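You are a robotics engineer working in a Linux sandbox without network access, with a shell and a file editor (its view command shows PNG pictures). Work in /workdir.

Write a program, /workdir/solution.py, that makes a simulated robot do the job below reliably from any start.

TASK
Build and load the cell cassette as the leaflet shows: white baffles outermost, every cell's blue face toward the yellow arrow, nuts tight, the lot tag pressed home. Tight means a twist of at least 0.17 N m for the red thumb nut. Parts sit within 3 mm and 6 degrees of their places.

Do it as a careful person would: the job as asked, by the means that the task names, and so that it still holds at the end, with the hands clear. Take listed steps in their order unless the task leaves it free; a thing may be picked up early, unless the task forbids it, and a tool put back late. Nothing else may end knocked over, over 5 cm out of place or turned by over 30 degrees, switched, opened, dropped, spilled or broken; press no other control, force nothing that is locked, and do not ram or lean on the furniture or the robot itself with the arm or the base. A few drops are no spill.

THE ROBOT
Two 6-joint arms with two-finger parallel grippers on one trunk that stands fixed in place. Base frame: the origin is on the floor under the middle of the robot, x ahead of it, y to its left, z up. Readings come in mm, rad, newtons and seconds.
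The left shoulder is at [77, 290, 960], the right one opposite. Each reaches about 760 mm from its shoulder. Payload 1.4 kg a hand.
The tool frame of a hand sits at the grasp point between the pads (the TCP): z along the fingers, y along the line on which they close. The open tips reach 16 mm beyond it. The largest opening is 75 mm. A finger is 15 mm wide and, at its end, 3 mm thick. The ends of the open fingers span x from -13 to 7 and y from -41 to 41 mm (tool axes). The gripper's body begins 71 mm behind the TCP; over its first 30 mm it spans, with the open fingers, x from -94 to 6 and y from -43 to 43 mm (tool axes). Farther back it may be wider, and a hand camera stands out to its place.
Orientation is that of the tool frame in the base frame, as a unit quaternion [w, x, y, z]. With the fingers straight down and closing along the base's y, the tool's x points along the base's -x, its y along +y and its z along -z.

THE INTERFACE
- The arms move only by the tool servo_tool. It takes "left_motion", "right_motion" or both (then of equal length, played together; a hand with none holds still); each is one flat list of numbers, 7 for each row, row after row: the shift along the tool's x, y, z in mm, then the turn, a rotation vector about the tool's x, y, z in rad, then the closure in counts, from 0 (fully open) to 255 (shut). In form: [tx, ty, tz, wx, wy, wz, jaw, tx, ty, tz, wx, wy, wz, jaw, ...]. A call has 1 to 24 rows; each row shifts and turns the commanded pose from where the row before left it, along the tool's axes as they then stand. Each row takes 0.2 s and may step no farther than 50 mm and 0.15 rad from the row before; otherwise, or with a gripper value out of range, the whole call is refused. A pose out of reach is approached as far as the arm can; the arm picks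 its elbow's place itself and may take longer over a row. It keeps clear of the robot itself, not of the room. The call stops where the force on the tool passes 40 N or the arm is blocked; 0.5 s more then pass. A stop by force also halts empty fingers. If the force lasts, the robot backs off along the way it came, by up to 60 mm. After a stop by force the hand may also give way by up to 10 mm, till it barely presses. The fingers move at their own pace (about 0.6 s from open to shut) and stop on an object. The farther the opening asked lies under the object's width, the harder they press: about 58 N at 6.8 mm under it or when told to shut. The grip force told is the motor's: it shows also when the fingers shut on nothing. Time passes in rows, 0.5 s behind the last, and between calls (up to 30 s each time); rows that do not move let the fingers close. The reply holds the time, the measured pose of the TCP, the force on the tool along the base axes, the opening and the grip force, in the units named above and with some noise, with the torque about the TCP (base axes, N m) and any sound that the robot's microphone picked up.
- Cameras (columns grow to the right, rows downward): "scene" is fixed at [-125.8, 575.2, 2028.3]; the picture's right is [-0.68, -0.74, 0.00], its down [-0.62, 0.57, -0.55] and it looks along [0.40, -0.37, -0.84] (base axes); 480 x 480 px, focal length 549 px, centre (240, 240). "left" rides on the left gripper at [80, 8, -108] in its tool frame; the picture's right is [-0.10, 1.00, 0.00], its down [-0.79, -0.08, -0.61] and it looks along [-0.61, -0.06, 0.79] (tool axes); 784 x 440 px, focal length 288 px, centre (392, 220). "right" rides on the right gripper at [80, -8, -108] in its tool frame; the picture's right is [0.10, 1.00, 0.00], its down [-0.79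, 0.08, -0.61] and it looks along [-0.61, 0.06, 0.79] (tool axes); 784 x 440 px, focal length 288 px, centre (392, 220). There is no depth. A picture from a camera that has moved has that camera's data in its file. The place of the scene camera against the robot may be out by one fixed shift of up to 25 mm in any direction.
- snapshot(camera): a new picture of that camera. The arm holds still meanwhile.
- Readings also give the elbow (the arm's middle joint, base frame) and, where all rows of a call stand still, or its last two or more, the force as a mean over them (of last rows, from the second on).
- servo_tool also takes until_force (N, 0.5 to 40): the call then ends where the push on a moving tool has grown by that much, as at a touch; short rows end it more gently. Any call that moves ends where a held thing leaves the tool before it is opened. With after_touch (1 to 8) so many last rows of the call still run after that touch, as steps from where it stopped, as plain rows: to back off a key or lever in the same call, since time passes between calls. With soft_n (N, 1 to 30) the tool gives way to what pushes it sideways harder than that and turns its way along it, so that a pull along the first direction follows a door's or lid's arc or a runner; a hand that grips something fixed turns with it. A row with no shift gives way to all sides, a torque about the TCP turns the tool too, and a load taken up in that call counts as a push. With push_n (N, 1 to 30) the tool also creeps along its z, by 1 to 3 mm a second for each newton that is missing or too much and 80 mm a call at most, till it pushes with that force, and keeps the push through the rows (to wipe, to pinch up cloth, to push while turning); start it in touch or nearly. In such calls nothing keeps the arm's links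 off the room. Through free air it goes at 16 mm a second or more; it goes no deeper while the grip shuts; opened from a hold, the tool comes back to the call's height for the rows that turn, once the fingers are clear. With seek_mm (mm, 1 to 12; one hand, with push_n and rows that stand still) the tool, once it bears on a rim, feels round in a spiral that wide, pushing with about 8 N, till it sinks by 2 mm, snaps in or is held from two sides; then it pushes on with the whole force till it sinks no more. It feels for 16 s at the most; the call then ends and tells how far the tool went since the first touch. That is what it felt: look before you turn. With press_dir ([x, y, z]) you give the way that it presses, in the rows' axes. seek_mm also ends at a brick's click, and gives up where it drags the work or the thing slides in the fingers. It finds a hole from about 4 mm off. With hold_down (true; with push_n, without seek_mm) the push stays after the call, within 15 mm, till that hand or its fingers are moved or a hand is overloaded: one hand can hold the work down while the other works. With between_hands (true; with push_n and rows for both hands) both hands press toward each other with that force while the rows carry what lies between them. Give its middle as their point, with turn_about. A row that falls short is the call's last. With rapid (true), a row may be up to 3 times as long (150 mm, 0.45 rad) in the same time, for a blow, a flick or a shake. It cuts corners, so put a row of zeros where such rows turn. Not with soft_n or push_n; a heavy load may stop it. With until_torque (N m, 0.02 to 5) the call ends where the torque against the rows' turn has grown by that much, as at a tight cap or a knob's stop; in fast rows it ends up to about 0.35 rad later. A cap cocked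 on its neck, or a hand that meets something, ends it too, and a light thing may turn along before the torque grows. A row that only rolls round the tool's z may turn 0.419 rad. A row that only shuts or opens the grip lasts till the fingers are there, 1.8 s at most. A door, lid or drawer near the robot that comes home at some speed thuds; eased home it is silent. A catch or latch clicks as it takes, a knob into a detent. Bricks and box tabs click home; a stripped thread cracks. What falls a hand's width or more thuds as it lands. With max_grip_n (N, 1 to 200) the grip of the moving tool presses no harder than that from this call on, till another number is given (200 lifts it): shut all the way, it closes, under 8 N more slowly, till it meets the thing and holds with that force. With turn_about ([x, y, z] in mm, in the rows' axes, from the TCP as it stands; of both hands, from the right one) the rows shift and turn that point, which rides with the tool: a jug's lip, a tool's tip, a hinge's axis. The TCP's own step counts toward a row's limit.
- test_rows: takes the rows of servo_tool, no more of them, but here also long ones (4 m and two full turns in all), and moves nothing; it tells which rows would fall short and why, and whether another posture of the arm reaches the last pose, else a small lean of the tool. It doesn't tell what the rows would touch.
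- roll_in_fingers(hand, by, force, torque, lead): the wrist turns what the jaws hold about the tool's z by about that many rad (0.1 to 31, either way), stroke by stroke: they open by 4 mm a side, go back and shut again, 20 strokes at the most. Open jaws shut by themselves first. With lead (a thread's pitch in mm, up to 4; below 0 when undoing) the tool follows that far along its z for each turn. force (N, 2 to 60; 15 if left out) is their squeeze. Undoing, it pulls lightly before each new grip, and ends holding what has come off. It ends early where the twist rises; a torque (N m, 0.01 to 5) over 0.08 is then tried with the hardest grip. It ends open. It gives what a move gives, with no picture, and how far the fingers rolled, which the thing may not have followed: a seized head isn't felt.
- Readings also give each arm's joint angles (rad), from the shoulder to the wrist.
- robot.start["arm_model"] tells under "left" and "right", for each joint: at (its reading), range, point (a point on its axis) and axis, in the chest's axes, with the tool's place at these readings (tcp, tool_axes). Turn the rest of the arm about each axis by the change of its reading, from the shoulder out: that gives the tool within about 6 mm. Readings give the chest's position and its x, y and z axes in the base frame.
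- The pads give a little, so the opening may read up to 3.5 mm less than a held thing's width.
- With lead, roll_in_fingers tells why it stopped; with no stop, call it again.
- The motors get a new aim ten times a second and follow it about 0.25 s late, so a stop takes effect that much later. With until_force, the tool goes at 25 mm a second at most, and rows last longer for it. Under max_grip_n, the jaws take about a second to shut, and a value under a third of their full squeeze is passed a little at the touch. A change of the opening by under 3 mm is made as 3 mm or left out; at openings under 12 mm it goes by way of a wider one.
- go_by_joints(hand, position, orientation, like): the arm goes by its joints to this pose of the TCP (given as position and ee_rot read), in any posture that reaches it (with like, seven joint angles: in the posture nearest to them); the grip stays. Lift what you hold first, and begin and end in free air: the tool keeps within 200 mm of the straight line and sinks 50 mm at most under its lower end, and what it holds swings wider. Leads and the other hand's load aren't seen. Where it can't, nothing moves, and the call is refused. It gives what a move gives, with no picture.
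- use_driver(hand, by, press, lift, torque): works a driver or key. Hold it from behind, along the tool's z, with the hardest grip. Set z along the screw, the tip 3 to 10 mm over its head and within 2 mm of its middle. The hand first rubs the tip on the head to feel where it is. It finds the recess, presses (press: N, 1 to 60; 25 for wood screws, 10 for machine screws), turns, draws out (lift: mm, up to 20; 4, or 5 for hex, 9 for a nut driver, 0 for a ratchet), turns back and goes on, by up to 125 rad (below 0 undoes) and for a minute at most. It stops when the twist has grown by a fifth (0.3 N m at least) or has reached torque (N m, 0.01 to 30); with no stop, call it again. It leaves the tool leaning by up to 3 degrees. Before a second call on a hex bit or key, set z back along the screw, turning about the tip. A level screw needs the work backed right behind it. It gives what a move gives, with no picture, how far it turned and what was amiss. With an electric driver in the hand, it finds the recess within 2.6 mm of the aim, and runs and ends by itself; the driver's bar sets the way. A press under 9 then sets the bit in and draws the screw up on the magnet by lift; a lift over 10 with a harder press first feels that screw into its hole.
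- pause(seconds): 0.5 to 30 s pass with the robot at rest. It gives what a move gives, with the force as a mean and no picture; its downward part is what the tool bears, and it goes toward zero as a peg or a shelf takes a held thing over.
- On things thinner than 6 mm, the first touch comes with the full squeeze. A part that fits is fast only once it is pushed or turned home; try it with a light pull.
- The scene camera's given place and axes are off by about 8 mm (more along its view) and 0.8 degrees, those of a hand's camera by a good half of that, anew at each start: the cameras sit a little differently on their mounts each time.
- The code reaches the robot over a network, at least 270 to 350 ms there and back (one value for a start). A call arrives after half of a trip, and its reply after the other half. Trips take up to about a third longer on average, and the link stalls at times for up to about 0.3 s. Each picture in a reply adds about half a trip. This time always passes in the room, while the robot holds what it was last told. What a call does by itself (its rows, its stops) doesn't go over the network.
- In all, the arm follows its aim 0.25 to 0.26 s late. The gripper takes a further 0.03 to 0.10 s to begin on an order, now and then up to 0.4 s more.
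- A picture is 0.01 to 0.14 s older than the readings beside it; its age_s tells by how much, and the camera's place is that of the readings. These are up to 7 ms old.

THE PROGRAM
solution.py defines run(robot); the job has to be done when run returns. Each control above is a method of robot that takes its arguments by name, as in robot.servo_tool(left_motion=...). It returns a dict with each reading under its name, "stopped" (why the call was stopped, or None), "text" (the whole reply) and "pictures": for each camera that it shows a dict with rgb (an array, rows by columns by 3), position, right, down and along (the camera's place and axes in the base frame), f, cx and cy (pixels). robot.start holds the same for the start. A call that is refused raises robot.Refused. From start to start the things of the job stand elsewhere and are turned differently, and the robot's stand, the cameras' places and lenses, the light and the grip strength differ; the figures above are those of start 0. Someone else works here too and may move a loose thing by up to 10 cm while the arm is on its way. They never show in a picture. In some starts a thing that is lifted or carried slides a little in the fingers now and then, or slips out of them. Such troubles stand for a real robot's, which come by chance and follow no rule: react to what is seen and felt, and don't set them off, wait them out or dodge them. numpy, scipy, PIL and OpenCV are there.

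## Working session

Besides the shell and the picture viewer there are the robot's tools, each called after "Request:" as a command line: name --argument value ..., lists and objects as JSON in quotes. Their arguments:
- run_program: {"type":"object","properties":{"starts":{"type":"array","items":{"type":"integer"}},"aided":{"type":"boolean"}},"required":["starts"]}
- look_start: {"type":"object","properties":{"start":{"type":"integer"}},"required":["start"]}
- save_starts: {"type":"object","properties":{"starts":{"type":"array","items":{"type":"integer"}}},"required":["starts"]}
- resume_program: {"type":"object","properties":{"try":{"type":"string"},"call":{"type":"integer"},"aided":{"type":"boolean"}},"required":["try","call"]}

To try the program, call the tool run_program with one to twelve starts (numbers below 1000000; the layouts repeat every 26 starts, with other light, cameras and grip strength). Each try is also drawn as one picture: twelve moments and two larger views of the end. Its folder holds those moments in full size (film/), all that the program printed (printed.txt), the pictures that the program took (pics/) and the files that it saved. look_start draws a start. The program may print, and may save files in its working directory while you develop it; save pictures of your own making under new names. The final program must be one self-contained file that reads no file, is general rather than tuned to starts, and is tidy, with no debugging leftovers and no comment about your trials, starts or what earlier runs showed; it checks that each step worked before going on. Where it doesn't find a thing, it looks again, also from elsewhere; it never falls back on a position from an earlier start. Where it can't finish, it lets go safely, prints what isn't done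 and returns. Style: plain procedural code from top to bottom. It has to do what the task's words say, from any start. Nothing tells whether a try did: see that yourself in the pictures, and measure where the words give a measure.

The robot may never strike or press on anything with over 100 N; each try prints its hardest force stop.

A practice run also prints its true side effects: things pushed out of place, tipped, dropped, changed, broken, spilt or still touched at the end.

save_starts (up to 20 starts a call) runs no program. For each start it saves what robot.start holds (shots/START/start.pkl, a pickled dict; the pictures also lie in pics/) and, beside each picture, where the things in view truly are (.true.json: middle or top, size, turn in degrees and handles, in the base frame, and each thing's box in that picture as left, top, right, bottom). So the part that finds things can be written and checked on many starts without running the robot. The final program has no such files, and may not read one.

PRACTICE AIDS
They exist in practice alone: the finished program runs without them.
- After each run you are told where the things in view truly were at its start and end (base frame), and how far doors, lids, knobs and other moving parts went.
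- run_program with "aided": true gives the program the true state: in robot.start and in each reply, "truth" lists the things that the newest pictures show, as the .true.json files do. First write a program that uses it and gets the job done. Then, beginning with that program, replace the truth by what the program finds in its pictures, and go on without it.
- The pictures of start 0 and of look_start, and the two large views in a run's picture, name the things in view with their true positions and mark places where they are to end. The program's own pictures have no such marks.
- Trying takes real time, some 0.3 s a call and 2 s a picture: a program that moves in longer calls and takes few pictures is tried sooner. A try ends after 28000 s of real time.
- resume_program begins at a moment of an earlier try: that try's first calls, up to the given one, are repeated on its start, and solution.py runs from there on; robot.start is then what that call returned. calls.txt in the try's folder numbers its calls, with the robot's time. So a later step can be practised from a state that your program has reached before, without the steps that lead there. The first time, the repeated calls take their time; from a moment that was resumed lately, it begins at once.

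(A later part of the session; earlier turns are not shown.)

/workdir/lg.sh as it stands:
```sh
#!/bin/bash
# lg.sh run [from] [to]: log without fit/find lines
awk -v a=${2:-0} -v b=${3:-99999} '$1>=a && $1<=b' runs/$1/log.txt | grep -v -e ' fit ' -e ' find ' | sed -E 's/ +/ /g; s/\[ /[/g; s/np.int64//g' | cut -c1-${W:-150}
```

```bash
cd /workdir && W=160 ./lg.sh 039_start171 | grep -v "tooth comb" | head -90; ls runs/039_start171 | head -50; cat runs/039_start171/printed.txt | tail
```

```text
0 0.0 fingers left [0.88, 0.86, 0.88, 0.86]
0 0.0 fingers right [0.85, 0.85, 0.85, 0.85]
20 63.4 blue [0.97 0.83 0.87 0.88 0.93 0.9 0.89 0. 0. 0. 0. 0. 0. 0. 0. 0. 0. 0. ]
20 63.4 CHECKPOINT survey wall 206 cpu 36
22 78.0 SOUGHT tag True
22 78.0 STOPOVER tag left [377.56 316.44] 0
26 89.3 arrive left [0.48 0.78 2.47 -6.35 -3.95 -0.29]
27 91.8 arrive left [0.74 0.55 1.6 -3.37 1.02 1.61]
29 95.1 at grasp tag [0.22 0.1 -0.1 0.08 -0.16 0.23] [-1.1, 0.2, 1.2]
30 96.6 shut 15.6
32 98.7 in hand [0.14 -0.01 -0.62 0.01 0.52 -0.02]
32 98.7 route left 1 0.0 779.48
36 112.3 arrive left [-1.34 0.92 -1.11 -2.2 -3.7 -2.25]
37 114.8 arrive left [-0.46 1.34 -0.25 -2.09 1.91 0.68]
44 124.0 CHECKPOINT tag wall 290 cpu 46
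46 131.1 SOUGHT tag True
46 131.1 TRANSFER tag left [-141.3 -55.3 16. ] [-0. 0.54 -0.84]
50 145.3 arrive left [0.31 -1.85 0.97 7.81 2.96 0.05]
51 147.8 arrive left [-0.88 0.01 -0.13 0.97 1.67 -2.1 ]
53 151.9 at grasp tag [-0.03 -0.4 -0.4 0.22 0.05 0.04] [-0.3, 0.6, 0.9]
54 153.4 shut 15.6
56 155.5 in hand [-0.03 -0.02 0.34 0.03 -0.05 -0.02]
56 155.5 route left 20 0.0 810.76
61 173.1 side view tag 336.28 True
62 177.1 arrive left [-0.4 0.52 -0.28 -1.36 -2.82 -1.97]
63 177.1 SOUGHT comb 1 False
63 177.1 hover tag [-0.26 -0.64 12.62]
66 183.1 SOUGHT comb 1 False
66 183.1 dipped [-0.47 -0.26 8.46] [-0.8, 0.7, 1.8]
68 189.7 push 7 [1.8, -0.2, 6.0] []
70 193.2 push 15 [1.9, -1.3, 12.7] []
73 197.2 SOUGHT comb 1 False
74 197.2 side view tag 343.16 True
74 197.2 pushed (7, 15) [-1.17 -0.06 5.43]
79 207.6 IN SEAT tag [1.74 -0.66 5.68] False
80 207.6 side view tag 342.74 True
80 207.6 IN SEAT tag [0.4 -0.4 5.96] False
80 207.6 stray 0
80 207.6 CHECKPOINT tag wall 418 cpu 66
80 207.6 course base -5.9 -5.9 [448.17 152.72] -91.98 ['bar'] ('base', 'left')
80 207.6 course base -5.69 -11.69 [447.52 161.29] -86.71 ['bar'] ('base', 'left')
80 207.6 STOPOVER bar right [386.63 -166.88] 0
84 224.7 arrive right [2.2 -0.28 1.41 -3.04 3.37 -0.75]
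85 227.2 arrive right [1.2 -0.3 -0.14 0.7 6.06 2.96]
87 230.2 at grasp bar [1.35 0.48 0.79 -0. 0.06 0.1 ] [0.4, 1.1, 0.8]
88 231.7 shut 21.1
90 233.8 in hand [-0.81 -0.07 -0.82 0.08 -0.13 0.02]
90 233.8 route right 20 0.0 779.73
93 241.7 arrive right [-0.37 -1.09 -1.58 2.98 0.65 5.73]
94 244.2 arrive right [0.1 -1.33 -0.55 4.86 -2.63 -2.84]
106 269.9 arrive left [0.54 -0.1 -0.39 1.62 2.28 0.34]
108 272.9 at grasp base [-1.78 0.31 0.04 -0.24 -0.13 0.11] [-0.8, 0.7, 2.0]
109 274.3 shut 9.9
110 276.0 drag base [-9.21 2.21 -1.05] [0. 0. 0.] [0.04 -1.68 -1.03]
111 277.6 drag base [-6.67 3.17 -0.29] [-1.66 0.4 -73.85] [-0.09 -0.95 -1.16]
112 279.3 drag base [-3.33 2.21 -0.28] [-2.86 0.97 -93.99] [0.22 -0.62 -0.77]
113 281.0 drag base [-0.96 1.28 -0.11] [-3.46 1.37 -113.42] [0.12 -0.32 -0.48]
114 282.7 drag base [-1.48 0.78 -0.29] [-3.63 1.6 -121.42] [0.31 -0.08 -0.05]
115 284.3 drag base [-0.45 -0.42 -0.38] [-3.9 1.74 -141.61] [0.3 0.15 -0.02]
116 285.8 drag base [-0.12 -1.23 -0.43] [-3.98 1.66 -168.55] [0.18 0.13 0.05]
117 287.2 drag base [0.7 -0.96 -0.37] [-4. 1.44 -198.85] [0.12 0.35 0.23]
118 288.7 drag base [1.24 -1.08 0.16] [-3.87 1.27 -224.54] [0.23 0.39 0.31]
119 290.2 drag base [0.32 -0.39 0.09] [-3.65 1.07 -213.61] [0.18 0.3 0.14]
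120 291.6 drag base [0.72 -0.21 0.28] [-3.59 1. -207.06] [0.42 0.31 -0.11]
125 298.3 DRAGGED base [-0.28 1.36 0.03 -0.01 -0.01 -0.18] [1.09 -0.89 0.02 -0.28 0.03 -0.12]
125 298.3 CHECKPOINT tag wall 521 cpu 76
125 298.3 TRANSFER tag left [-141.3 -55.3 16. ] [0.39 -0.6 -0.7 ]
130 317.0 arrive left [0.41 0.08 -0.96 1.66 1.68 -2.65]
132 320.0 at grasp tag [-0.42 -0.27 0.17 -0.22 -0.35 -0.01] [-0.8, 0.2, 0.6]
133 321.5 shut 15.3
135 323.6 SOUGHT comb 1 False
135 323.6 in hand [0.46 -0.03 -0.11 0.01 0.32 -0.02]
135 323.6 route left 20 0.0 842.48
142 351.3 side view tag 430.11 None
144 355.8 side view tag 421.39 None
144 355.8 NO SIDE VIEW
145 360.0 arrive left [1. 1.32 -0.54 -6.07 1.4 0.43]
146 362.5 arrive left [0.04 0.16 -0. -0.06 2.09 -4.89]
147 362.5 hover tag [0.34 1.09 12.28]
148 366.3 arrive left [0.29 -0.07 -0.11 -2.78 2.7 -2.54]
149 366.3 hover tag [0.1 0.59 12.29]
152 370.6 dipped [0.39 -0.4 5.77] [0.0, -0.1, 0.4]
154 375.5 push 7 [-0.4, 0.7, 6.5] []
156 378.9 push 15 [1.2, 0.9, 16.0] []
159 382.5 NO SIDE VIEW
159 382.5 pushed (7, 15) [-3.04 1.46 1.94]
166 397.5 IN SEAT tag [25.4 13.98 -4.27] True
168 402.6 side view tag 424.39 False
170 406.9 side view tag 418.14 False
170 406.9 NO SIDE VIEW
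calls.txt
cp_0020_survey.pkl
cp_0044_tag.pkl
cp_0080_tag.pkl
cp_0125_tag.pkl
cp_0170_tag.pkl
cp_0188_tag.pkl
film
film.png
log.txt
ov_0020.jpg
ov_0022.jpg
ov_0024.jpg
ov_0028.jpg
ov_0032.jpg
ov_0035.jpg
ov_0044.jpg
ov_0046.jpg
ov_0048.jpg
ov_0052.jpg
ov_0056.jpg
ov_0058.jpg
ov_0061.jpg
ov_0063.jpg
ov_0066.jpg
ov_0073.jpg
ov_0074.jpg
ov_0079.jpg
ov_0080.jpg
ov_0082.jpg
ov_0086.jpg
ov_0090.jpg
ov_0092.jpg
ov_0101.jpg
ov_0104.jpg
ov_0107.jpg
ov_0125.jpg
ov_0128.jpg
ov_0131.jpg
ov_0135.jpg
ov_0139.jpg
ov_0142.jpg
ov_0144.jpg
ov_0147.jpg
ov_0149.jpg
ov_0152.jpg
ov_0159.jpg
ov_0164.jpg
ov_0166.jpg
ov_0168.jpg
Giving up: no way to mount tag
Not done: tag, end plate 1, end plate 2, comb 1, comb 2, baffle 1, baffle 2, cell 1, cell 2, cell 3, cell 4, cell 5, cell 6, cell 7, bar, nut 1, nut 2
```

```bash
cd /workdir && cat src/60_plan.py
```

```text
# ---------------------------------------------------------------- choosing grasps and places

TIP = np.array([(7.3, 0, 14.6), (-3.9, 0, 15), (-16.7, 0, 0.3)])
LEANS = (-30, -20, -10, 0, 10, 20, 30, 38, 45, 50)
TIPPING = (-33, -15, 0, 20, 35, 48)
ABOVE = shift(z=22)
SMALL = ["comb 1", "comb 2", "bar", "nut 1", "nut 2", "tag"]
STEPS = [["tag"], ["end plate 1", "end plate 2"], ["comb 1", "comb 2"], PLATES[7:], PLATES[:7], ["bar"], ["nut 1", "nut 2"]]
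CASSETTE = np.array([[(-124, -84, 0), (124, 84, 77)], [(-128, -13, 0), (128, 13, 101)]], float)
mounted, home, done, spoilt = {}, {}, set(), []


def grasp(x, y, floor, azimuth, lean):
    """The tool pose, in a thing's frame, whose pads are over (x, y) and reach down to the height floor."""
    tool = tool_at(0, 0, 0, azimuth * DEG, lean * DEG)
    return shift(*(x, y) - carry(tool, (0, 0, 8))[:2], floor - carry(tool, TIP)[:, 2].min()) @ tool


def grasps(spots, floor, azimuths, leans=LEANS):
    return [(grasp(x, y, floor, azimuth, lean), math.hypot(x, y) / 40 + (lean / 30) ** 2)
            for (x, y), azimuth, lean in itertools.product(spots, azimuths, leans)]


def tag_grasps():
    """Grasps of the lying tag's head that leave its stem free; the steep ones let the hand stand it up."""
    found = []
    for azimuth, lean in itertools.product((0, 180), (-35, -33, -20, 0, 20, 35, 44, 47, 50)):
        tool = grasp(0, 0, 3, azimuth, lean)
        found.append((inverse(RESTS["tag"][0]) @ shift(-1.85 - carry(tool, TIP)[:, 0].min()) @ tool, (lean / 30) ** 2))
    return found


def handling(width, lift, choices, entry=0.0, depth=0.0, tips=((0, 0, 0),), slack=(1.1, 1.1)):
    """How a kind of thing is handled.

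    It is so wide in the grip and comes free after that lift. At the height entry over its seat its
    tips meet their openings, which they may miss by the slack along its x and y; it sinks freely
    to the height depth.
    """
    poses, costs = map(np.array, zip(*choices))
    return {"width": width, "jaws": min(width + 14, 75), "lift": lift, "grasps": poses, "costs": costs, "entry": entry,
            "depth": depth, "tips": np.array(tips, float), "slack": np.array(slack), "sink": 0.0, "squeeze": 200}


def makeshift(rest, width, choices, **special):
    """A way to take a part that rests about like this, with grasps that are given over the table."""
    return dict(handling(width, 22, [(inverse(rest) @ pose, cost) for pose, cost in choices]), rest=rest, **special)


def plate_makeshifts(name, floor, **special):
    """Ways to take a plate: by its edges where it lies flat, by its faces where it stands on a wrong edge."""
    thick, length, tall = MODELS[name]["high"] - MODELS[name]["low"]
    spots = [(0, y) for y in range(-60, 61, 15)]
    return [makeshift(rest, tall, grasps(spots, floor, (90, -90)), **special) for rest in RESTS[name][1:]] \
        + [makeshift(resting(name, turn(X, angle * DEG)), thick, grasps(along, top - 15, (90, -90)))
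           for angle, along, top in ((90, spots[3:6], length), (-90, spots[3:6], length), (180, spots, tall))]


ALONG_PLATE, AT_STUDS = [(0, y) for y in range(-45, 46, 15)], [(-STUD, 0, 0), (STUD, 0, 0)]
ALONG_COMB, ROUND_MIDDLE = [(x, 0) for x in range(-77, 78, 22)], [(x, 0) for x in (-4, 0, 4)]
PLATE_HANDLING = handling(3, 28, grasps(ALONG_PLATE, 49, (90, -90)), 58, 0, [(0, -64, 0), (0, 64, 0)], (2.0, 1.1))
HANDLING = {
    "cell": PLATE_HANDLING,
    "baffle": PLATE_HANDLING,
    "end plate": handling(12, 22, grasps(ALONG_PLATE, 47, (90, -90)), 91),
    "comb": handling(18, 22, grasps(ALONG_COMB, 3, (0, 180)), 22, 0, AT_STUDS, (1.2, 1.6)),
    "bar": handling(22, 22, grasps([(x, 0) for x in range(-80, 81, 20)], 2.5, (0, 180)), 25, 0, AT_STUDS),
    "nut": handling(25, 22, grasps([(0, 0)], 3, range(0, 360, 15)), 15, 5.8),
    "tag": handling(16.6, 22, tag_grasps(), 10, 7.5, [(0, 0, -10)], (0.8, 0.8)),
}
MAKESHIFT = {
    "tag": [makeshift(RESTS["tag"][0], 24, grasps([(0, 0)], 2.6, (90, -90))),
            makeshift(RESTS["tag"][1], 16.6, grasps(ROUND_MIDDLE, 2.6, (0, 180), TIPPING))],
    "nut": [makeshift(rest, 25, grasps(ROUND_MIDDLE, floor, (0, 180), TIPPING))
            for rest, floor in zip(RESTS["nut"][1:], (5, 5, 2.6))],
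    "comb": [makeshift(rest, width, grasps(ALONG_COMB, 3, (0, 180)))
             for rest, width in zip(RESTS["comb"][1:], (14, 14, 18))],
    "bar": [makeshift(RESTS["bar"][1], 10, grasps(ALONG_COMB, 7, (0, 180)))],
    "end plate": plate_makeshifts("end plate", 4),
    "cell": plate_makeshifts("cell", 5.5, sink=7.0, squeeze=25),
    "baffle": plate_makeshifts("baffle", 5.5, sink=7.0, squeeze=25),
}
AT_THE_ENDS = {"comb": [handling(9.5, 22, grasps([(-116, -4.1), (116, -4.1)], 3, (0, 180)))],
               "bar": [handling(22, 22, grasps([(-116, 0), (116, 0)], 2.5, (0, 180)))]}
LIKE_A_PEN = np.array([grasp(-92, 0, -2, 0, 90), grasp(92, 0, -2, 180, 90)])
TAG_PRESS = handling(16.6, 0, [(pose, abs(math.acos(-pose[2, 2]) - 0.2) * 8)
                               for pose, _ in grasps([(0, 0)], 5, range(0, 360, 15), (0, 11, 20, 28, 36))])


def seats(name):
    """The places on the base that are still open to a part, each with the turns that it may take there."""
    ends = {"tag": [shift(*TAG_HOLE, 16)], "bar": [shift(z=76)],
            "end plate": [shift(k * STUD, 0, 10) for k in (-1, 1)],
            "nut": [shift(k * STUD, 0, 86) for k in (-1, 1)],
            "comb": [turn(Z, a) @ shift(0, -66.5, 54) for a in (0, math.pi)],
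            "baffle": [shift(k * PITCH, 0, 10) for k in (-4, 4)],
            "cell": [shift(k * PITCH, 0, 10) for k in range(-3, 4)]}[kind(name)]
    turns = {"tag": 24, "nut": 12, "comb": 1, "cell": 1}.get(kind(name), 2)
    taken = [local[other][:2, 3] for other in family("base") if kind(other) == kind(name) and other != name]
    return np.array([[pose @ turn(Z, 2 * math.pi * k / turns) for k in range(turns)] for pose in ends
                     if all(norm(pose[:2, 3] - at) > 10 for at in taken)])


def ease(hand, tools, rise=0.0):
    """The leeway of the joints at many tool poses, and this far above them."""
    return np.min([leeway(joints_for(hand, shift(z=z) @ tools)) for z in {0, rise}], 0)


def first_in_reach(hand, tools):
    return next((tool for tool in tools if ease(hand, tool) > 0), tools[-1])


def raised(tool, z=22.0):
    """A tool pose that is this much higher in the plane of the pads."""
    up = UP - tool[:3, 1] * tool[2, 1]
    return shift(*z * up / max(norm(up), 0.1)) @ tool


def stand_off(hand, tool):
    """The pose from which a hand comes to a grasp: above it, and as far back as the arm allows."""
    return first_in_reach(hand, [raised(tool) @ shift(z=-back) for back in (30, 20, 10, 0)])


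def strain(spare):
    return 0.25 / (0.04 + np.clip(spare, 0, 0.4))


def room_for(hand, *ignored):
    """The obstacles that stay when the other hand has made way."""
    return obstacles(hand, family(OTHER[hand]) + list(ignored))


def has_room(hand, tool, width, room):
    """Whether the hand keeps clear of everything on its way down to this pose."""
    fingers = hand_points(hand, width, [hand + part for part in (" finger a", " finger b", " heel a", " heel b")])
    others = hand_points(hand, width, [hand + " carriage", hand + " body", hand + " camera"])
    return all(gap(carry(pose, fingers), room) > 1.8 and gap(carry(pose, others), room) > 7
               for pose in (tool, raised(tool, 11), raised(tool) @ shift(z=-30)))


def lift(name, how):
    """How far a thing must rise to come free."""
    on_base = parent[name] == "base" or name in fallen and apart(*(footprint(n, world(n)) for n in (name, "base"))) < 0
    return max(how["lift"], on_base * (how["entry"] + 6))


def open_grasps(name, how, built=False):
    """For each hand and each grasp of a thing where it is: the joints' leeway, or -1 if it is not open.

    With built, the hand must also keep clear of the finished cassette.
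    """
    tools = world(name) @ how["grasps"]
    spare = {hand: np.full(len(tools), -1.0) for hand in HANDS}
    if parent[name] in HANDS:
        spare[parent[name]][:] = 1
        return spare
    for hand in HANDS:
        room = room_for(hand) + [obstacle(world("base"), CASSETTE)] * built
        for k, s in enumerate(ease(hand, tools, lift(name, how))):
            if s > 0.02 and has_room(hand, tools[k], how["jaws"], room):
                spare[hand][k] = s
    return spare


def as_held(name, how):
    """A way of handling a thing, narrowed to the present grasp if it is in a hand."""
    if parent[name] not in HANDS:
        return how
    return dict(how, grasps=inverse(local[name])[None], costs=np.zeros(1), jaws=min(opening[parent[name]] + 14, 75))


def held_as_usual(name):
    """Whether a part is held in a way that it can be mounted with."""
    return np.trace(local[name][:3, :3] @ HANDLING[kind(name)]["grasps"][:, :3, :3], axis1=1, axis2=2).max() > 2.75


def side_of(name):
    """The number of the resting pose that a part is nearest to."""
    return int(np.argmax([world(name)[2, :3] @ rest[2, :3] for rest in RESTS[kind(name)]]))


def ways_to_take(name):
    return [HANDLING[kind(name)]] + [how for how in MAKESHIFT[kind(name)] if world(name)[2, :3] @ how["rest"][2, :3] > 0.64]


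def graspable(name, built=False):
    return any((spare > 0).any() for how in ways_to_take(name) for spare in open_grasps(name, how, built).values())


@contextlib.contextmanager
def sparing(reach):
    """For planning: keeps this much more of the arms' reach in reserve for a while."""
    before = state["reserve"]
    state["reserve"] += reach
    try:
        yield
    finally:
        state["reserve"] = before


@contextlib.contextmanager
def supposing(name, pose, gone=()):
    """For planning: lets a thing lie at about this pose on the table for a while, and others be out of the way."""
    before = dict(parent), dict(local)
    parent[name], local[name] = None, pose
    local.update({other: shift(5000) for other in gone})
    try:
        with sparing(0.04):
            yield
    finally:
        parent.update(before[0])
        local.update(before[1])


def plan(name, how, start, goals, rise, along=None):
    """The best way to take a thing, by the grasps open at the start, to one of many poses from that far above.

    Another thing may move along with it. Tool poses at which something went wrong come last. Returns
    the cost, the hand, the grasp and the goal's index, or None.
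    """
    options = []
    for hand in HANDS:
        usable = np.flatnonzero(start[hand] > 0.02)
        spare = np.minimum(start[hand][usable], ease(hand, goals[:, None] @ how["grasps"][usable], rise))
        cost = how["costs"][usable] + strain(spare)
        options += [(cost[i, j], hand, usable[j], i) for i, j in np.argwhere(spare > 0.02)]
    rooms = {hand: room_for(hand, *family(along or name)) for hand in HANDS}
    best = None
    for cost, hand, j, i in sorted(options)[:400]:
        hold = how["grasps"][j]
        if best and cost > best[0]:
            break
        cost += 2 * sum(stride(pose @ hold, tool) < 45 for tool in spoilt for pose in (world(name), goals[i]))
        if (not best or cost < best[0]) and has_room(hand, goals[i] @ hold, how["jaws"], rooms[hand]):
            best = cost, hand, hold, i
    return best


def plan_mounting(name, start, places):
    """The best way to one of these seats. The tag needs a steadier arm, so less reach, than the others."""
    how = as_held(name, HANDLING[kind(name)])
    with sparing(state["tag reserve"] * (name == "tag")):
        return plan(name, how, start, world("base") @ shift(z=how["depth"]) @ places, how["entry"] + 6 - how["depth"])


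def stroke_holds(hand, nut, lean):
    """Grasps all round a nut in clockwise order, five degrees apart, centred on the way from the shoulder."""
    facing = np.arctan2(nut[..., 1, 3] - 300 * SIDE[hand], nut[..., 0, 3] - 60) - np.arctan2(nut[..., 1, 0], nut[..., 0, 0])
    return level_poses(0, 0, facing[..., None] + np.arange(100, -101, -5) * DEG, 0) @ grasp(0, 0, 4.5, 0, lean)


def best_stroke(nut):
    """The hand and its grasps, in clockwise order, that turn a nut at this pose the farthest."""
    best = -np.inf, None, None
    for hand, lean in itertools.product(HANDS, (0, 10, 20, 30, 38)):
        holds, room = stroke_holds(hand, nut, lean), room_for(hand, "nut 1", "nut 2")
        free = np.array([spare > 0.06 and has_room(hand, nut @ hold, HANDLING["nut"]["jaws"], room)
                         for spare, hold in zip(ease(hand, nut @ holds, 15), holds)])
        for run in np.split(np.arange(len(free)), np.flatnonzero(~free)):
            run = run[free[run]]
            run = run[max(0, len(run) - 29) // 2:][:29]
            if len(run) > 12 and len(run) - lean / 2 > best[0]:
                best = len(run) - lean / 2, hand, holds[run]
    return best[1:]


def viewpoints(name, distance):
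    """Hands and free tool poses, all well apart, that point at a thing from about this far; the handiest come first."""
    options, used = [], []
    blockers = [other for other in set(shape) - astray - set(family(name)) if root(other) in shape]
    for hand, azimuth, lean, extra in itertools.product(HANDS, range(-60, 61, 30), (0, 15, 30, 45), (0, 50, 100)):
        tool = tool_at(*middle(name), azimuth * DEG, lean * DEG) @ shift(z=-distance - extra - shape[name]["high"][2] / 2)
        spare = ease(hand, tool)
        if spare > 0.03:
            shown = len(unhidden(name, rng.choice(shape[name]["at"], 40), (tool @ local[hand + " eye"])[:3, 3], blockers))
            cost = lean / 30 + extra / 25 + abs(azimuth) / 200 + 0.05 / spare + 5 * max(0, 1 - shown / 25)
            options.append((cost, hand, tool))
    for _, hand, tool in sorted(options, key=lambda option: option[0]):
        if all(stride(tool, other) > 200 for other in used) \
                and not (OTHER[hand] in held and needs_room(hand, joints_for(hand, tool))) \
                and gap(carry(tool, hand_points(hand, opening[hand], family(hand))), room_for(hand)) > 20:
            used.append(tool)
            yield hand, tool


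def side_views(hand, name):
    """Free poses, all well apart and the present one by preference, from which a hand sees a thing from the side."""
    options = [world(hand)]
    for bearing, distance, z, aside, lean in itertools.product(
            (50, 70, 90, 110, 135), (110, 160, 220, 290), (120, 165, 210), (140, 180, 220), (10, 30, 50)):
        a = SIDE[hand] * bearing * DEG
        options.append(tool_at(*middle(name)[:2] + distance * np.array([math.cos(a), math.sin(a)]), TABLE + z,
                               a + aside * DEG, lean * DEG))
    options = np.array(options)
    eyes = options @ local[hand + " eye"]
    sight = middle(name) - eyes[:, :3, 3]
    cost = norm(sight) / (0.3 + abs(sight @ world(OTHER[hand])[:3, 1]) / norm(sight))
    cost[0] *= 0.65
    room, points, used = obstacles(hand), hand_points(hand, opening[hand], family(hand)), []
    for k in np.argsort(cost):
        before, q = joints[hand], joints_for(hand, options[k])
        if norm(sight[k]) < 430 and leeway(q) > 0.05 and all(norm(sight[k] - other) > 60 for other in used) \
                and elbow_room(hand, q) > 190 and not needs_room(hand, q) and gap(carry(options[k], points), room) > 20:
            set_joints(hand, q)
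            edges = exposed(name, eyes[k, :3, 3], set(shape) - set(family(hand)))["at"]
            rays = carry(inverse(eyes[k]) @ world(name), edges[unhidden(name, edges, eyes[k, :3, 3], family(hand))])
            set_joints(hand, before)
            if (abs(rays[:, :2]) < rays[:, 2:] * (1.15, 0.65)).all(1).sum() > max(12, 0.8 * len(edges)):
                used.append(sight[k])
                yield options[k]


def level_poses(x, y, yaw, z=TABLE):
    """Many poses that stand level."""
    x, y, yaw = np.broadcast_arrays(x, y, yaw)
    poses = np.zeros(x.shape + (4, 4)) + shift(z=z)
    poses[..., 0, 3], poses[..., 1, 3] = x, y
    poses[..., 0, 0] = poses[..., 1, 1] = np.cos(yaw)
    poses[..., 1, 0], poses[..., 0, 1] = np.sin(yaw), -np.sin(yaw)
    return poses


def apart(a, b):
    """The gap between rectangles given by their corners; below zero where they overlap."""
    a, b = np.broadcast_arrays(a, b)
    axes = np.concatenate([np.diff(a[..., :3, :], axis=-2), np.diff(b[..., :3, :], axis=-2)], -2)
    axes = np.swapaxes(axes / norm(axes)[..., None], -1, -2)
    a, b = a @ axes, b @ axes
    return np.maximum(a.min(-2) - b.max(-2), b.min(-2) - a.max(-2)).max(-1)


def lying_about(but):
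    return [name for name in shape if parent[name] is None and name != but]


def on_safe_table(patches, margin=0.0):
    low, high = state["table"]
    return ((patches > low - margin) & (patches < high + margin)).all((-1, -2))


def free_spots(name, avoid, side):
    """Poses in which a part could lie on this side, clear of all others and of these patches, with that gap.

    A round part that is being turned over may tip the last bit by itself.
    """
    low, high = state["table"]
    poses = level_poses(*rng.uniform((*low, -math.pi), (min(high[0], 600), high[1], math.pi), (30000, 3)).T)
    short = 14 * DEG * (kind(name) in ROUND and side < side_of(name))
    poses = poses @ resting(kind(name), turn(Y, short) @ RESTS[kind(name)][side])
    poses = poses[on_safe_table(footprint(name, poses))]
    patches, clear = footprint(name, poses), np.full(len(poses), 50.0)
    for patch in [footprint(other, world(other)) for other in lying_about(name)] + list(avoid):
        clear = np.minimum(clear, apart(patches, patch))
    keep = np.flatnonzero(clear > 16)[:900]
    return poses[keep], clear[keep]


def nearest_clearing(hand):
    """The nearest free pose on the table, or as low over it as the hand allows, for what it holds, tilted as it is."""
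    name, room, pivot = held[hand], room_for(hand), shift(*world(held[hand])[:2, 3])
    moves = level_poses(*rng.normal(size=(3, 20000)) * np.linspace(0, (300, 300, 2), 20000).T, 0)
    poses = pivot @ moves @ inverse(pivot) @ grounded(name)
    patches = footprint(name, poses, 15)
    free = on_safe_table(patches) & (poses[:, 0, 3] < 600)
    for other in lying_about(name):
        free &= apart(patches, footprint(other, world(other))) > 0
    for z in (0, 20, 45):
        tools = shift(z=z + 10) @ poses @ inverse(local[name])
        for k in np.flatnonzero(free & (ease(hand, tools, 12) > 0.05))[:100]:
            if has_room(hand, tools[k], 45, room):
                return shift(z=z) @ poses[k]
    raise LookupError("no place for " + name)


def final_grasps(name):
    """For each hand and each usual grasp of a part: the joints' leeway at the handiest seat, or -1 if none is open."""
    usual = HANDLING[kind(name)]
    goals = world("base") @ shift(z=usual["depth"]) @ seats(name).reshape(-1, 1, 4, 4) @ usual["grasps"]
    end = {hand: ease(hand, goals, usual["entry"] + 6 - usual["depth"]) for hand in HANDS}
    for hand in HANDS:
        room = room_for(hand, name)
        end[hand] = np.array([next((spare[i] for i in np.argsort(-spare) if spare[i] > 0.02
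                                    and has_room(hand, tools[i], usual["jaws"], room)), -1)
                              for spare, tools in zip(end[hand].T, goals.swapaxes(0, 1))])
    return end


def plan_stopover(name, how, avoid=(), onward=True, side=0):
    """A way to a spot on the table, clear of these patches, from which a part can be taken anew to its seat.

    It is put down on that side. Without onward, it need only be graspable there. A part that is held
    already may sit a little deep in the fingers. Returns the hand, the grasp and the spot, or None.
    """
    usual, start = HANDLING[kind(name)], open_grasps(name, how)
    spots, clear = free_spots(name, avoid, side)
    cost = 20 / clear
    for leg, grip_by, missing in ((start, how, np.inf), (final_grasps(name), usual, np.inf if onward else 12)):
        spare = np.array([np.minimum(leg[hand], ease(hand, spots[:, None] @ grip_by["grasps"], 22)) for hand in HANDS])
        cost = cost + np.where(spare > 0.03, grip_by["costs"] + strain(spare), missing).min((0, 2))
    for k in np.argsort(cost)[:min(30, np.isfinite(cost).sum())]:
        way = plan(name, how, start, shift(z=5 * (parent[name] in HANDS)) @ spots[[k]], 22)
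        if way:
            with supposing(name, spots[k]):
                if plan_mounting(name, open_grasps(name, usual, name != "tag"), seats(name).reshape(-1, 4, 4)) if onward \
                        else graspable(name, name != "tag"):
                    return way[1], way[2], spots[k]
    return None


def plan_handover(name, how, onward, writer=None):
    """A way to take a long part and to hold it out so that the other hand can take it with a usual grasp.

    With onward, that grasp must reach a seat; but a hand given as the writer takes it like a pen.
    Returns the first hand, its grasp, the part's pose in the air and the second hand's grasp, or None.
    """
    usual, start, end, options = HANDLING[kind(name)], open_grasps(name, how), final_grasps(name), []
    if writer:
        usual, end = dict(usual, grasps=LIKE_A_PEN, costs=np.zeros(2)), {writer: 1, OTHER[writer]: -1}
    low, high = shape[name]["low"], shape[name]["high"]
    over_table = np.clip(state["table"][0][0] + 50, 300, 440)
    draws = rng.uniform((over_table, -120, 160, -math.pi, 0.3), (520, 120, 240, math.pi, 1.2), (2000, 5))
    poses = np.array([shift(x, y, TABLE + z) @ turn(Z, yaw) @ twist((0, 0, 0, *rng.normal(0, tilt, 2), 0))
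                      for x, y, z, yaw, tilt in draws]) @ shift(*-(low + high) / 2)
    spacing = how["grasps"][:, None] - usual["grasps"]
    crowding = np.where(norm(spacing[..., :3, 3]) > 50, (300 / (norm(spacing @ (-40, 0, -150, 1)) + 1)) ** 2, np.inf)
    for giver, taker in OTHER.items():
        spare = np.minimum(start[giver], ease(giver, poses[:, None] @ how["grasps"] @ shift(z=-20)))
        level_enough = abs((poses[:, None] @ how["grasps"])[..., 2, 1]) < 0.85
        giving = np.where((spare > 0.02) & level_enough, how["costs"] + strain(spare), np.inf)
        spare = ease(taker, poses[:, None] @ usual["grasps"] @ shift(z=-20))
        taking = np.where(spare > 0.1, usual["costs"] + strain(spare), np.inf) \
            + np.where(end[taker] > 0.02, strain(end[taker]), np.inf if onward else 10)
        for i, j, k in zip(range(len(poses)), np.argsort(giving)[:, :6], np.argsort(taking)[:, :12]):
            options += [(giving[i, a] + taking[i, b] + crowding[a, b], giver, i, a, b) for a, b in itertools.product(j, k)
                        if np.isfinite(giving[i, a] + taking[i, b] + crowding[a, b])]
    for _, giver, i, a, b in sorted(options)[:300]:
        before, giving, taking = joints[giver], poses[i] @ how["grasps"][a], poses[i] @ usual["grasps"][b]
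        set_joints(giver, joints_for(giver, giving))
        clear = has_room(OTHER[giver], taking, usual["jaws"] + 10, obstacles(OTHER[giver], [name])) \
            and elbow_room(OTHER[giver], joints_for(OTHER[giver], taking)) > 30
        set_joints(giver, before)
        if clear and gap(carry(giving, hand_points(giver, how["jaws"], family(giver))), room_for(giver, name)) > 24:
            return giver, how["grasps"][a], poses[i], usual["grasps"][b]
    return None


def plan_press():
    return plan("tag", TAG_PRESS, open_grasps("tag", TAG_PRESS), world("tag")[None], 0)


def choose(names):
    """The part to mount next, with its hand, grasp and seat, so that the others keep good ways too."""
    places, ways = seats(names[0]), []
    for name in names:
        start = open_grasps(name, as_held(name, HANDLING[kind(name)]))
        ways.append([plan_mounting(name, start, turns) for turns in places])
    cost = np.array([[way[0] if way else 1000 for way in row] for row in ways])
    i, j = min(zip(*linear_sum_assignment(cost)), key=lambda pair: cost[pair])
    return ways[i][j] and (names[i], *ways[i][j][1:3], places[j][ways[i][j][3]])
```

```bash
cd /workdir && cat src/75_arrange.py
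```

```text
# ---------------------------------------------------------------- making room and bringing things into reach

HANDLES = {
    "base": handling(10, 22, grasps(itertools.product((-77, -33, -11, 11, 33, 77), (-40, 40)), 12, (0, 180))),
    "rack": handling(10, 22, grasps(itertools.product((-77, -33, 33, 77), (-45.5, 45.5)), 13, (0, 180))
                     + grasps(itertools.product((-103, -101.5), (-45.5, 45.5)), 11, (0,), (45, 48, 51))
                     + grasps(itertools.product((103, 101.5), (-45.5, 45.5)), 11, (180,), (45, 48, 51))),
    "end plate": handling(12, 22, grasps(ALONG_PLATE, 50, (90, -90))),
}
UNDERSIDE = np.array([(95, 0, -110, 1), (-94, 0, -49, 1), (-94, 0, -240, 1)]).T


def stop_over(robot, name, avoid=(), onward=True, side=0, more_ways=()):
    """Moves a small part to a better spot on the table, if there is a way. Returns whether there was."""
    for how in [*ways_to_take(name), *more_ways]:
        way = plan_stopover(name, how, avoid, onward, side)
        if way:
            note("STOPOVER", name, way[0], way[2][:2, 3], side)
            pick(robot, way[0], name, way[1], how)
            set_down(robot, way[0], way[2])
            return True
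    return False


def turn_over(robot, name):
    """Begins to turn a part that lies the wrong way, if there is a way. Returns whether there was.

    A round part is put down on a better side. A long one is picked up, to be passed to the other hand.
    """
    if kind(name) in ROUND:
        now, upside_down = side_of(name), world(name)[2, 2] < -0.9
        for side in range(now - 1 if upside_down else 0, now + (now > 0)):
            for _ in range(12 if upside_down else 1):
                if stop_over(robot, name, (), False, side):
                    return True
                relabel(name, turn(Z, math.pi / 6 * upside_down))
        return False
    for how in ways_to_take(name) * (name in fallen):
        way = plan_handover(name, how, False)
        if way:
            pick(robot, way[0], name, way[1], how)
            return True
    return False


def nearness(name, poses):
    """For many poses of a part: the joints' leeway at its handiest grasp, below zero beyond reach."""
    return np.max([ease(hand, poses[:, None] @ HANDLING[kind(name)]["grasps"]).max(1) for hand in HANDS], 0)


def random_pull(name, hand):
    """A pull at a part, roughly toward the shoulder: frames behind it at both ends that point backward, and its way."""
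    lying, sides = level(name, world(name)), norm(np.diff(footprint(name, world(name))[:3], axis=0))
    half = max(0, sides[0] / 2 - 24)
    lever = lying[:2, 0] * rng.uniform(-half, half)
    course = math.atan2(*((60, 300 * SIDE[hand]) - lying[:2, 3] - lever)[::-1]) + rng.uniform(-1.1, 1.1)
    if half:
        course = heading(lying) + math.copysign(rng.uniform(1.1, 2.0), math.sin(course - heading(lying)))
    along, length = np.array([math.cos(course), math.sin(course)]), rng.uniform(30, 120)
    start = shift(*lying[:2, 3] + lever - (sides[1] / 2 + 13) * along, TABLE + 2.5) @ turn(Z, course + math.pi)
    square = np.array([-lever[1], lever[0]])
    spin = square @ along / (lever @ lever + half ** 2 / 3 + 20)
    moves = np.outer(np.linspace(0, length, 6), np.r_[along - spin * square, spin]) + (*lying[:2, 3], heading(lying))
    return start, shift(*along * (length + 11)) @ start, level_poses(*moves.T) @ inverse(lying) @ world(name)


def rakes(hand, name):
    """What a hand can pull a part with: a stick or, as None, its fingers; the grasp; the tool's pose in the pull's frame.

    Both stand steeply behind the part. The last item is the extra cost.
    """
    sticks = list(held.values()) or [other for other in ("bar", "comb 1", "comb 2")
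                                     if other in lying_about(name) and graspable(other)][:1]
    yaws = [0] if kind(name) in ROUND else [0, -0.4, 0.4, -0.8, 0.8]
    for yaw, slant in itertools.product(yaws, (0.76, 0.9, 1.05, 1.25)):
        tip = turn(Z, yaw) @ shift(12 / math.tan(slant)) @ turn(Y, slant)
        if not held:
            yield None, None, tip @ turn(Y, math.pi / 2) @ shift(-7.3, 0, -14.6), 0
        for stick in sticks * (OTHER[hand] not in held):
            hold = inverse(local[stick]) if held else LIKE_A_PEN[0]
            yield stick, hold, tip @ shift(-shape[stick]["high"][0]) @ turn(Z, math.pi * (hold[0, 3] > 0)) @ hold, 1


def plan_rake(name):
    """The pull that brings a part best into reach, or None.

    Returns the stick, the hand, the grasp, the tool's poses at both ends of the pull and the part's new pose.
    """
    options, found = [], []
    for hand in HANDS:
        starts, ends, ways = map(np.array, zip(*(random_pull(name, hand) for _ in range(500))))
        gain = nearness(name, np.r_[world(name)[None], ways[:, -1]]).clip(None, 0.4)
        for stick, hold, tool, extra in rakes(hand, name):
            spare = np.minimum(ease(hand, starts @ tool, 25), ease(hand, ends @ tool, 25))
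            cost = strain(spare) / 12 + gain[0] - gain[1:] + extra
            options += [(cost[k], stick, hand, hold, starts[k] @ tool, ends[k] @ tool, ways[k])
                        for k in np.flatnonzero((spare > 0.02) & (gain[1:] > min(gain[0] + 0.03, 0.39)))]
    for _, stick, hand, hold, start, end, way in sorted(options, key=lambda option: option[0])[:4000]:
        gaps = apart(footprint(name, way)[:, None],
                     np.array([footprint(other, world(other)) for other in lying_about(name) if other != stick]))
        room, points = room_for(hand, name, stick), carry(inverse(hold), shape[stick]["skin"]) if stick else TIP
        if (gaps >= np.minimum(gaps[0], 14)).all() and all(
                gap(carry(shift(z=4) @ pose, points), room) > 6 and has_room(hand, pose, 25 if stick else 12, room)
                for pose in [start] + between(start, end, 4)):
            found.append((stick, hand, hold, start, end, way[-1]))
            with supposing(name, way[-1], [stick] * bool(stick)):
                if graspable(name):
                    return found[-1]
            if len(found) > 20:
                break
    return found[0] if found else None


def plan_nudge(name):
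    """A push with the fingertips, in any direction, after which a part that is hemmed in can be grasped, or None.

    Returns the same as plan_rake.
    """
    if (world(name) - grounded(name))[2, 3] > 4:
        return None
    patch, *others = (footprint(thing, world(thing)) for thing in [name] + lying_about(name))
    tools, costs = map(np.array, zip(*grasps([(0, 0)], 2.5, range(0, 360, 15))))
    for length, course in itertools.product((45, 75, 110), rng.permutation(16) * math.pi / 8):
        along, sides = np.array([math.cos(course), math.sin(course)]), np.diff(patch[:3], axis=0)
        way = np.array([shift(*along * step) @ world(name) for step in np.linspace(0, length, 6)])
        patches = footprint(name, way)
        gaps = apart(patches[:, None], np.array(others))
        with supposing(name, way[-1]):
            if (gaps < np.minimum(gaps[0] - 2, 8)).any() or not on_safe_table(patches[-1]) or not graspable(name):
                continue
        behind = 0.5 / abs(sides @ along / norm(sides) ** 2).max() + 16
        starts, ends = (shift(*patch.mean(0) + step * along, TABLE) @ tools for step in (-behind, length + 9 - behind))
        for hand in HANDS:
            spare, room = np.minimum(ease(hand, starts, 25), ease(hand, ends, 25)), room_for(hand, name)
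            for k in np.argsort(costs + strain(spare)):
                if spare[k] > 0.05 and has_room(hand, starts[k], 12, room_for(hand)) \
                        and all(has_room(hand, pose, 12, room) for pose in between(starts[k], ends[k], 4)):
                    return None, hand, None, starts[k], ends[k], way[-1]
    return None


def fetch_stick(robot, hand, stick):
    """Has the other hand put a stick into this one like a pen. If need be, this one picks it up first."""
    how = HANDLING[kind(stick)]
    way = plan_handover(stick, how, True, hand) or plan_handover(stick, how, False)
    if way:
        pick(robot, way[0], stick, way[1], how)
    if hand in held:
        pass_on(robot, hand)
    if not (OTHER[hand] in held and pass_on(robot, OTHER[hand], True, hand)):
        raise LookupError("no way to fetch " + stick)


def rake(robot, name, planner):
    """Slides a part that no grasp reaches with the fingers, the bar or a comb. Returns whether there was a way."""
    inspect(robot, name)
    for pulls in range(7):
        draws = 0 if name in astray or graspable(name) else 5 if held else 1
        way = next(filter(None, (planner(name) for _ in range(draws))), None)
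        if way is None:
            break
        stick, hand, hold, *tools, goal = way
        note("RAKE", name, stick, hand, tools[0][:3, 3], tools[0][:3, 2], tools[1][:2, 3], goal[:2, 3])
        if not stick:
            set_jaws(robot, hand, 12)
        elif hand not in held:
            fetch_stick(robot, hand, stick)
            continue
        travel(robot, hand, ABOVE @ tools[0])
        if stick:
            check_hold(robot, hand)
        else:
            expect(name, world(name), look(robot, hand, name))
        start, end = tools @ (inverse(local[stick] @ hold) if stick else shift(2, 0, 2))
        arrive(robot, hand, shift(z=14) @ start, 1.5, 2)
        put(name, None, goal)
        astray.add(name)
        for pose in (start, end, ABOVE @ end):
            slide(robot, hand, pose, 6)
        inspect(robot, name, 110)
        note("RAKED", name, name in astray, world(name)[:2, 3])
    empty_hands(robot)
    return pulls > 0


def prospect(name, poses):
    """For many poses of the base or the rack: how scarce the grasps would be for all the work that is left."""
    def placed(part):
        return (poses @ inverse(world(name)) if root(part) == name else np.eye(4)[None]) @ world(part)

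    total = np.zeros(len(poses))
    for step in STEPS:
        parts = [part for part in step if part not in done]
        if parts:
            how, places = HANDLING[kind(parts[0])], seats(parts[0])
            places = places[:, :1] if kind(parts[0]) == "nut" else places
            goals = placed("base")[:, None, None, None] @ places[:, :, None] @ how["grasps"]
            weights, share = np.exp(-how["costs"] / 2) / np.exp(-how["costs"] / 2).sum(), 0.002
            for hand in HANDS:
                off_table = (goals[..., 2, :] @ UNDERSIDE).min(-1) > TABLE + 4
                ends = ((ease(hand, goals, how["entry"] + 6) > 0.05) & off_table).any(2)
                starts = [ease(hand, placed(part)[:, None] @ how["grasps"], how["lift"]) > 0.05 for part in parts]
                starts = np.stack(np.broadcast_arrays(*starts), 1) | (parts[0] in SMALL)
                share = share + (starts * weights) @ np.swapaxes(ends, 1, 2)
            total = total - np.log(share).mean((1, 2)) - np.log(share.max(2).min(1))
    return total


def courses(name, count, centre, scatter):
    """Random straight ways of a thing to places round the pose centre that only small parts obstruct.

    Returns the poses along each way and, for each small part, which ways it obstructs.
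    """
    now = np.r_[world(name)[:2, 3], heading(world(name))]
    steps = np.r_[centre[:2, 3] - now[:2], wrap(heading(centre) - now[2])] \
        + rng.normal(size=(20 * count, 3)) * scatter * rng.uniform(0.2, 1, (20 * count, 1))
    ways = level_poses(*np.moveaxis(now + steps[:, None] * np.linspace(0, 1, 7)[:, None], -1, 0))
    patches, blocked = footprint(name, ways), {}
    free = on_safe_table(patches[:, -1], 10)
    for other in lying_about(name):
        gaps = apart(patches, footprint(other, world(other)))
        hit = gaps.min(1) < min(12, gaps[0, 0] - 0.5)
        if other in SMALL:
            blocked[other] = hit | (gaps[:, -1] < min(26, gaps[0, 0] - 0.5))
        else:
            free &= ~hit
    keep = np.flatnonzero(free)[:count]
    return ways[keep], {other: hit[keep] for other, hit in blocked.items()}


def best_handle(name, way, starts):
    """By what, with which hand and with which grasp the base or the rack can be slid along a way, or None."""
    options = [(*found[:3], part) for part in starts for found in [plan(
        part, HANDLES[kind(part)], starts[part], way[-1:] @ inverse(world(name)) @ world(part), 22, name)] if found]
    if options:
        _, hand, hold, part = min(options, key=lambda option: option[0])
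        return part, hand, hold
    return None


def best_course(name, ways, blocked, costs, limit, todo=()):
    """The cheapest way under a limit for which a hand has a handle; one that frees the parts todo is much cheaper.

    Returns the cost and, if there is one, the way with the parts to set aside, the handle, the hand and the grasp.
    """
    handles = [name] + [part for part in mounted if kind(part) == "end plate" and name == "base"]
    starts = {part: open_grasps(part, HANDLES[kind(part)]) for part in handles}
    movable = {other: hit.any() and graspable(other) for other, hit in blocked.items()}
    costs, best = costs + sum(blocked.values()), (limit, None)
    for k in np.argsort(costs)[:120]:
        blockers = [other for other in blocked if blocked[other][k]]
        if costs[k] - 6 * bool(todo) < best[0] and all(movable[other] for other in blockers):
            with supposing(name, ways[k, -1], blockers):
                cost = costs[k] - 6 * (bool(todo) and workable(todo))
            handle = cost < best[0] and best_handle(name, ways[k], starts)
            if handle:
                note("course", name, costs[k], cost, ways[k, -1, :2, 3], heading(ways[k, -1]) / DEG, blockers, handle[:2])
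                best = cost, (ways[k], blockers, *handle)
    return best


def workable(todo):
    """Whether one of these parts can be mounted or fastened as things stand, if need be by way of a stopover."""
    if todo[0] in mounted:
        return bool(plan_press() if todo[0] == "tag" else best_stroke(world(todo[0]))[0])
    how, places = HANDLING[kind(todo[0])], seats(todo[0]).reshape(-1, 4, 4)
    for name in todo:
        start = {hand: np.maximum(ease(hand, world(name) @ how["grasps"], how["lift"]), name in SMALL) for hand in HANDS}
        if plan_mounting(name, start, places):
            if plan_mounting(name, open_grasps(name, how), places):
                return True
            if name in SMALL and any(plan_stopover(name, way) for way in ways_to_take(name)):
                return True
    return False


def plan_drag(todo):
    """The shift of the base or the rack that helps the work most, if possible one that frees these parts."""
    best = -0.3, None
    for name in ["base"] + ["rack"] * (parent[todo[0]] == "rack"):
        pose = world(name)
        ways, blocked = courses(name, 300, shift(-30) @ pose, (60, 70, 0.9 if name == "base" else 0.35))
        if len(ways):
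            far = np.array([stride(pose, goal) for goal in ways[:, -1]])
            costs = prospect(name, ways[:, -1]) - prospect(name, pose[None]) + far / (150 if name == "base" else 40)
            found = best_course(name, ways, blocked, costs, best[0], todo)
            best = found if found[1] else best
    return best[1]


def drag(robot, way, blockers, handle, hand, hold):
    """Slides the base or the rack along a way, leading the soft joints by the force and torque that it takes."""
    name, how = root(handle), HANDLES[kind(handle)]
    for other in blockers:
        if not stop_over(robot, other, list(footprint(name, way, 14)), False):
            raise LookupError("no place for " + other)
    park(robot, OTHER[hand])
    grip(robot, hand, handle, hold, how)
    rider, pull, limit = inverse(world(name)) @ world(hand), np.zeros(3), np.array([15, 15, 1200])
    steps = between(world(name), way[-1], int(stride(world(name), way[-1]) / 10) + 1)
    for k, pose in enumerate(steps + steps[-1:] * 5):
        tool = pose @ rider
        follow(robot, hand, [joints_for(hand, tool) + wind_up(hand, (*pull[:2], 0), (0, 0, pull[2]))], 12)
        miss = np.r_[(tool - world(hand))[:2, 3], heading(tool @ inverse(world(hand)))]
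        note("drag", name, miss * (1, 1, 57), pull, offset(hand, tool)[2:5] * (1, 57, 57))
        if norm(miss[:2]) > 45 or (k >= len(steps) - 1 and norm(miss * (1, 1, 150)) < 4):
            break
        pull = (pull + miss * (0.18, 0.18, 4000)).clip(-limit, limit)
    bear(robot, hand)
    pose = world(hand) @ inverse(rider)
    put(name, None, on_table(*pose[:2, 3], heading(pose)))
    loosen_on_table(name, 5, 3)
    set_jaws(robot, hand, how["jaws"])
    back_off(robot, hand)
    if not (look(robot, hand, name)[name] or inspect(robot, name)):
        astray.add(name)
    note("DRAGGED", name, offset(name, way[-1]) * (1, 1, 1, 57, 57, 57), offset(name, pose) * (1, 1, 1, 57, 57, 57))


def return_rack(robot):
    """Slides the rack back to where it stood, if it had to be moved far."""
    miss = offset("rack", state["rack"])
    if norm(miss[:2]) > 35 or abs(miss[5]) > 20 * DEG:
        ways, blocked = courses("rack", 200, state["rack"], (15, 15, 0.15))
        costs = np.array([stride(goal, state["rack"]) / 20 for goal in ways[:, -1]])
        course = best_course("rack", ways, blocked, costs, np.inf)[1]
        if course:
            drag(robot, *course)


def bring_into_reach(robot, name):
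    """Rakes a part that no hand can grasp, or sets aside one that is in the way. Returns whether there was a way."""
    if graspable(name):
        return False
    others = [other for other in SMALL if parent[other] is None and other != name and graspable(other)]
    others.sort(key=lambda other: apart(*(footprint(n, world(n)) for n in (name, other))))
    for test in (graspable, plan_rake, plan_nudge):
        if test(name):
            return rake(robot, name, test)
        for other in others[:2]:
            with supposing(name, world(name), [other]):
                frees = test(name)
            if frees and stop_over(robot, other, [footprint(name, world(name), 90)], False):
                return True
    return False


def plan_parting(name, patch):
    """The shift of the base or the rack that best takes it away from a patch of the table, or None."""
    pose = world(name)
    ways, blocked = courses(name, 300, pose, (70, 70, 0.3))
    if not len(ways) or apart(0.1 * patch + 0.9 * patch.mean(0), footprint(name, pose)) < -25:
        return None
    gained = np.minimum(apart(patch, footprint(name, ways[:, -1])), 50) - apart(patch, footprint(name, pose))
    far = np.array([stride(pose, goal) for goal in ways[:, -1]])
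    return best_course(name, ways, blocked, far / 40 - gained / 10, -1)[1]


def clear_round(robot, name):
    """Moves the nearest neighbour away from a fallen part that is hemmed in. Returns whether there was a way."""
    patch, surroundings = (footprint(name, world(name), margin) for margin in (0, 90))
    gaps = {other: apart(patch, footprint(other, world(other))) for other in lying_about(name)}
    for other in sorted((other for other in gaps if gaps[other] < 30), key=gaps.get):
        course = other in ("base", "rack") and plan_parting(other, patch)
        if course:
            drag(robot, *course)
        if course or other in SMALL and stop_over(robot, other, [surroundings], False, 0, AT_THE_ENDS.get(kind(other), ())):
            note("CLEARED", name, other)
            astray.add(name)
            return True
    return False


def make_way(robot, todo):
    """Does one thing toward making one of these parts workable. Returns whether there was a way."""
    loose = [name for name in todo if parent[name] is None]
    if any(name in SMALL and stop_over(robot, name) or turn_over(robot, name) for name in loose):
        return True
    if any(bring_into_reach(robot, name) for name in loose):
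        return True
    if any(clear_round(robot, name) for name in loose if name in fallen and not graspable(name)):
        return True
    course = plan_drag(todo)
    if course:
        drag(robot, *course)
    return bool(course)
```

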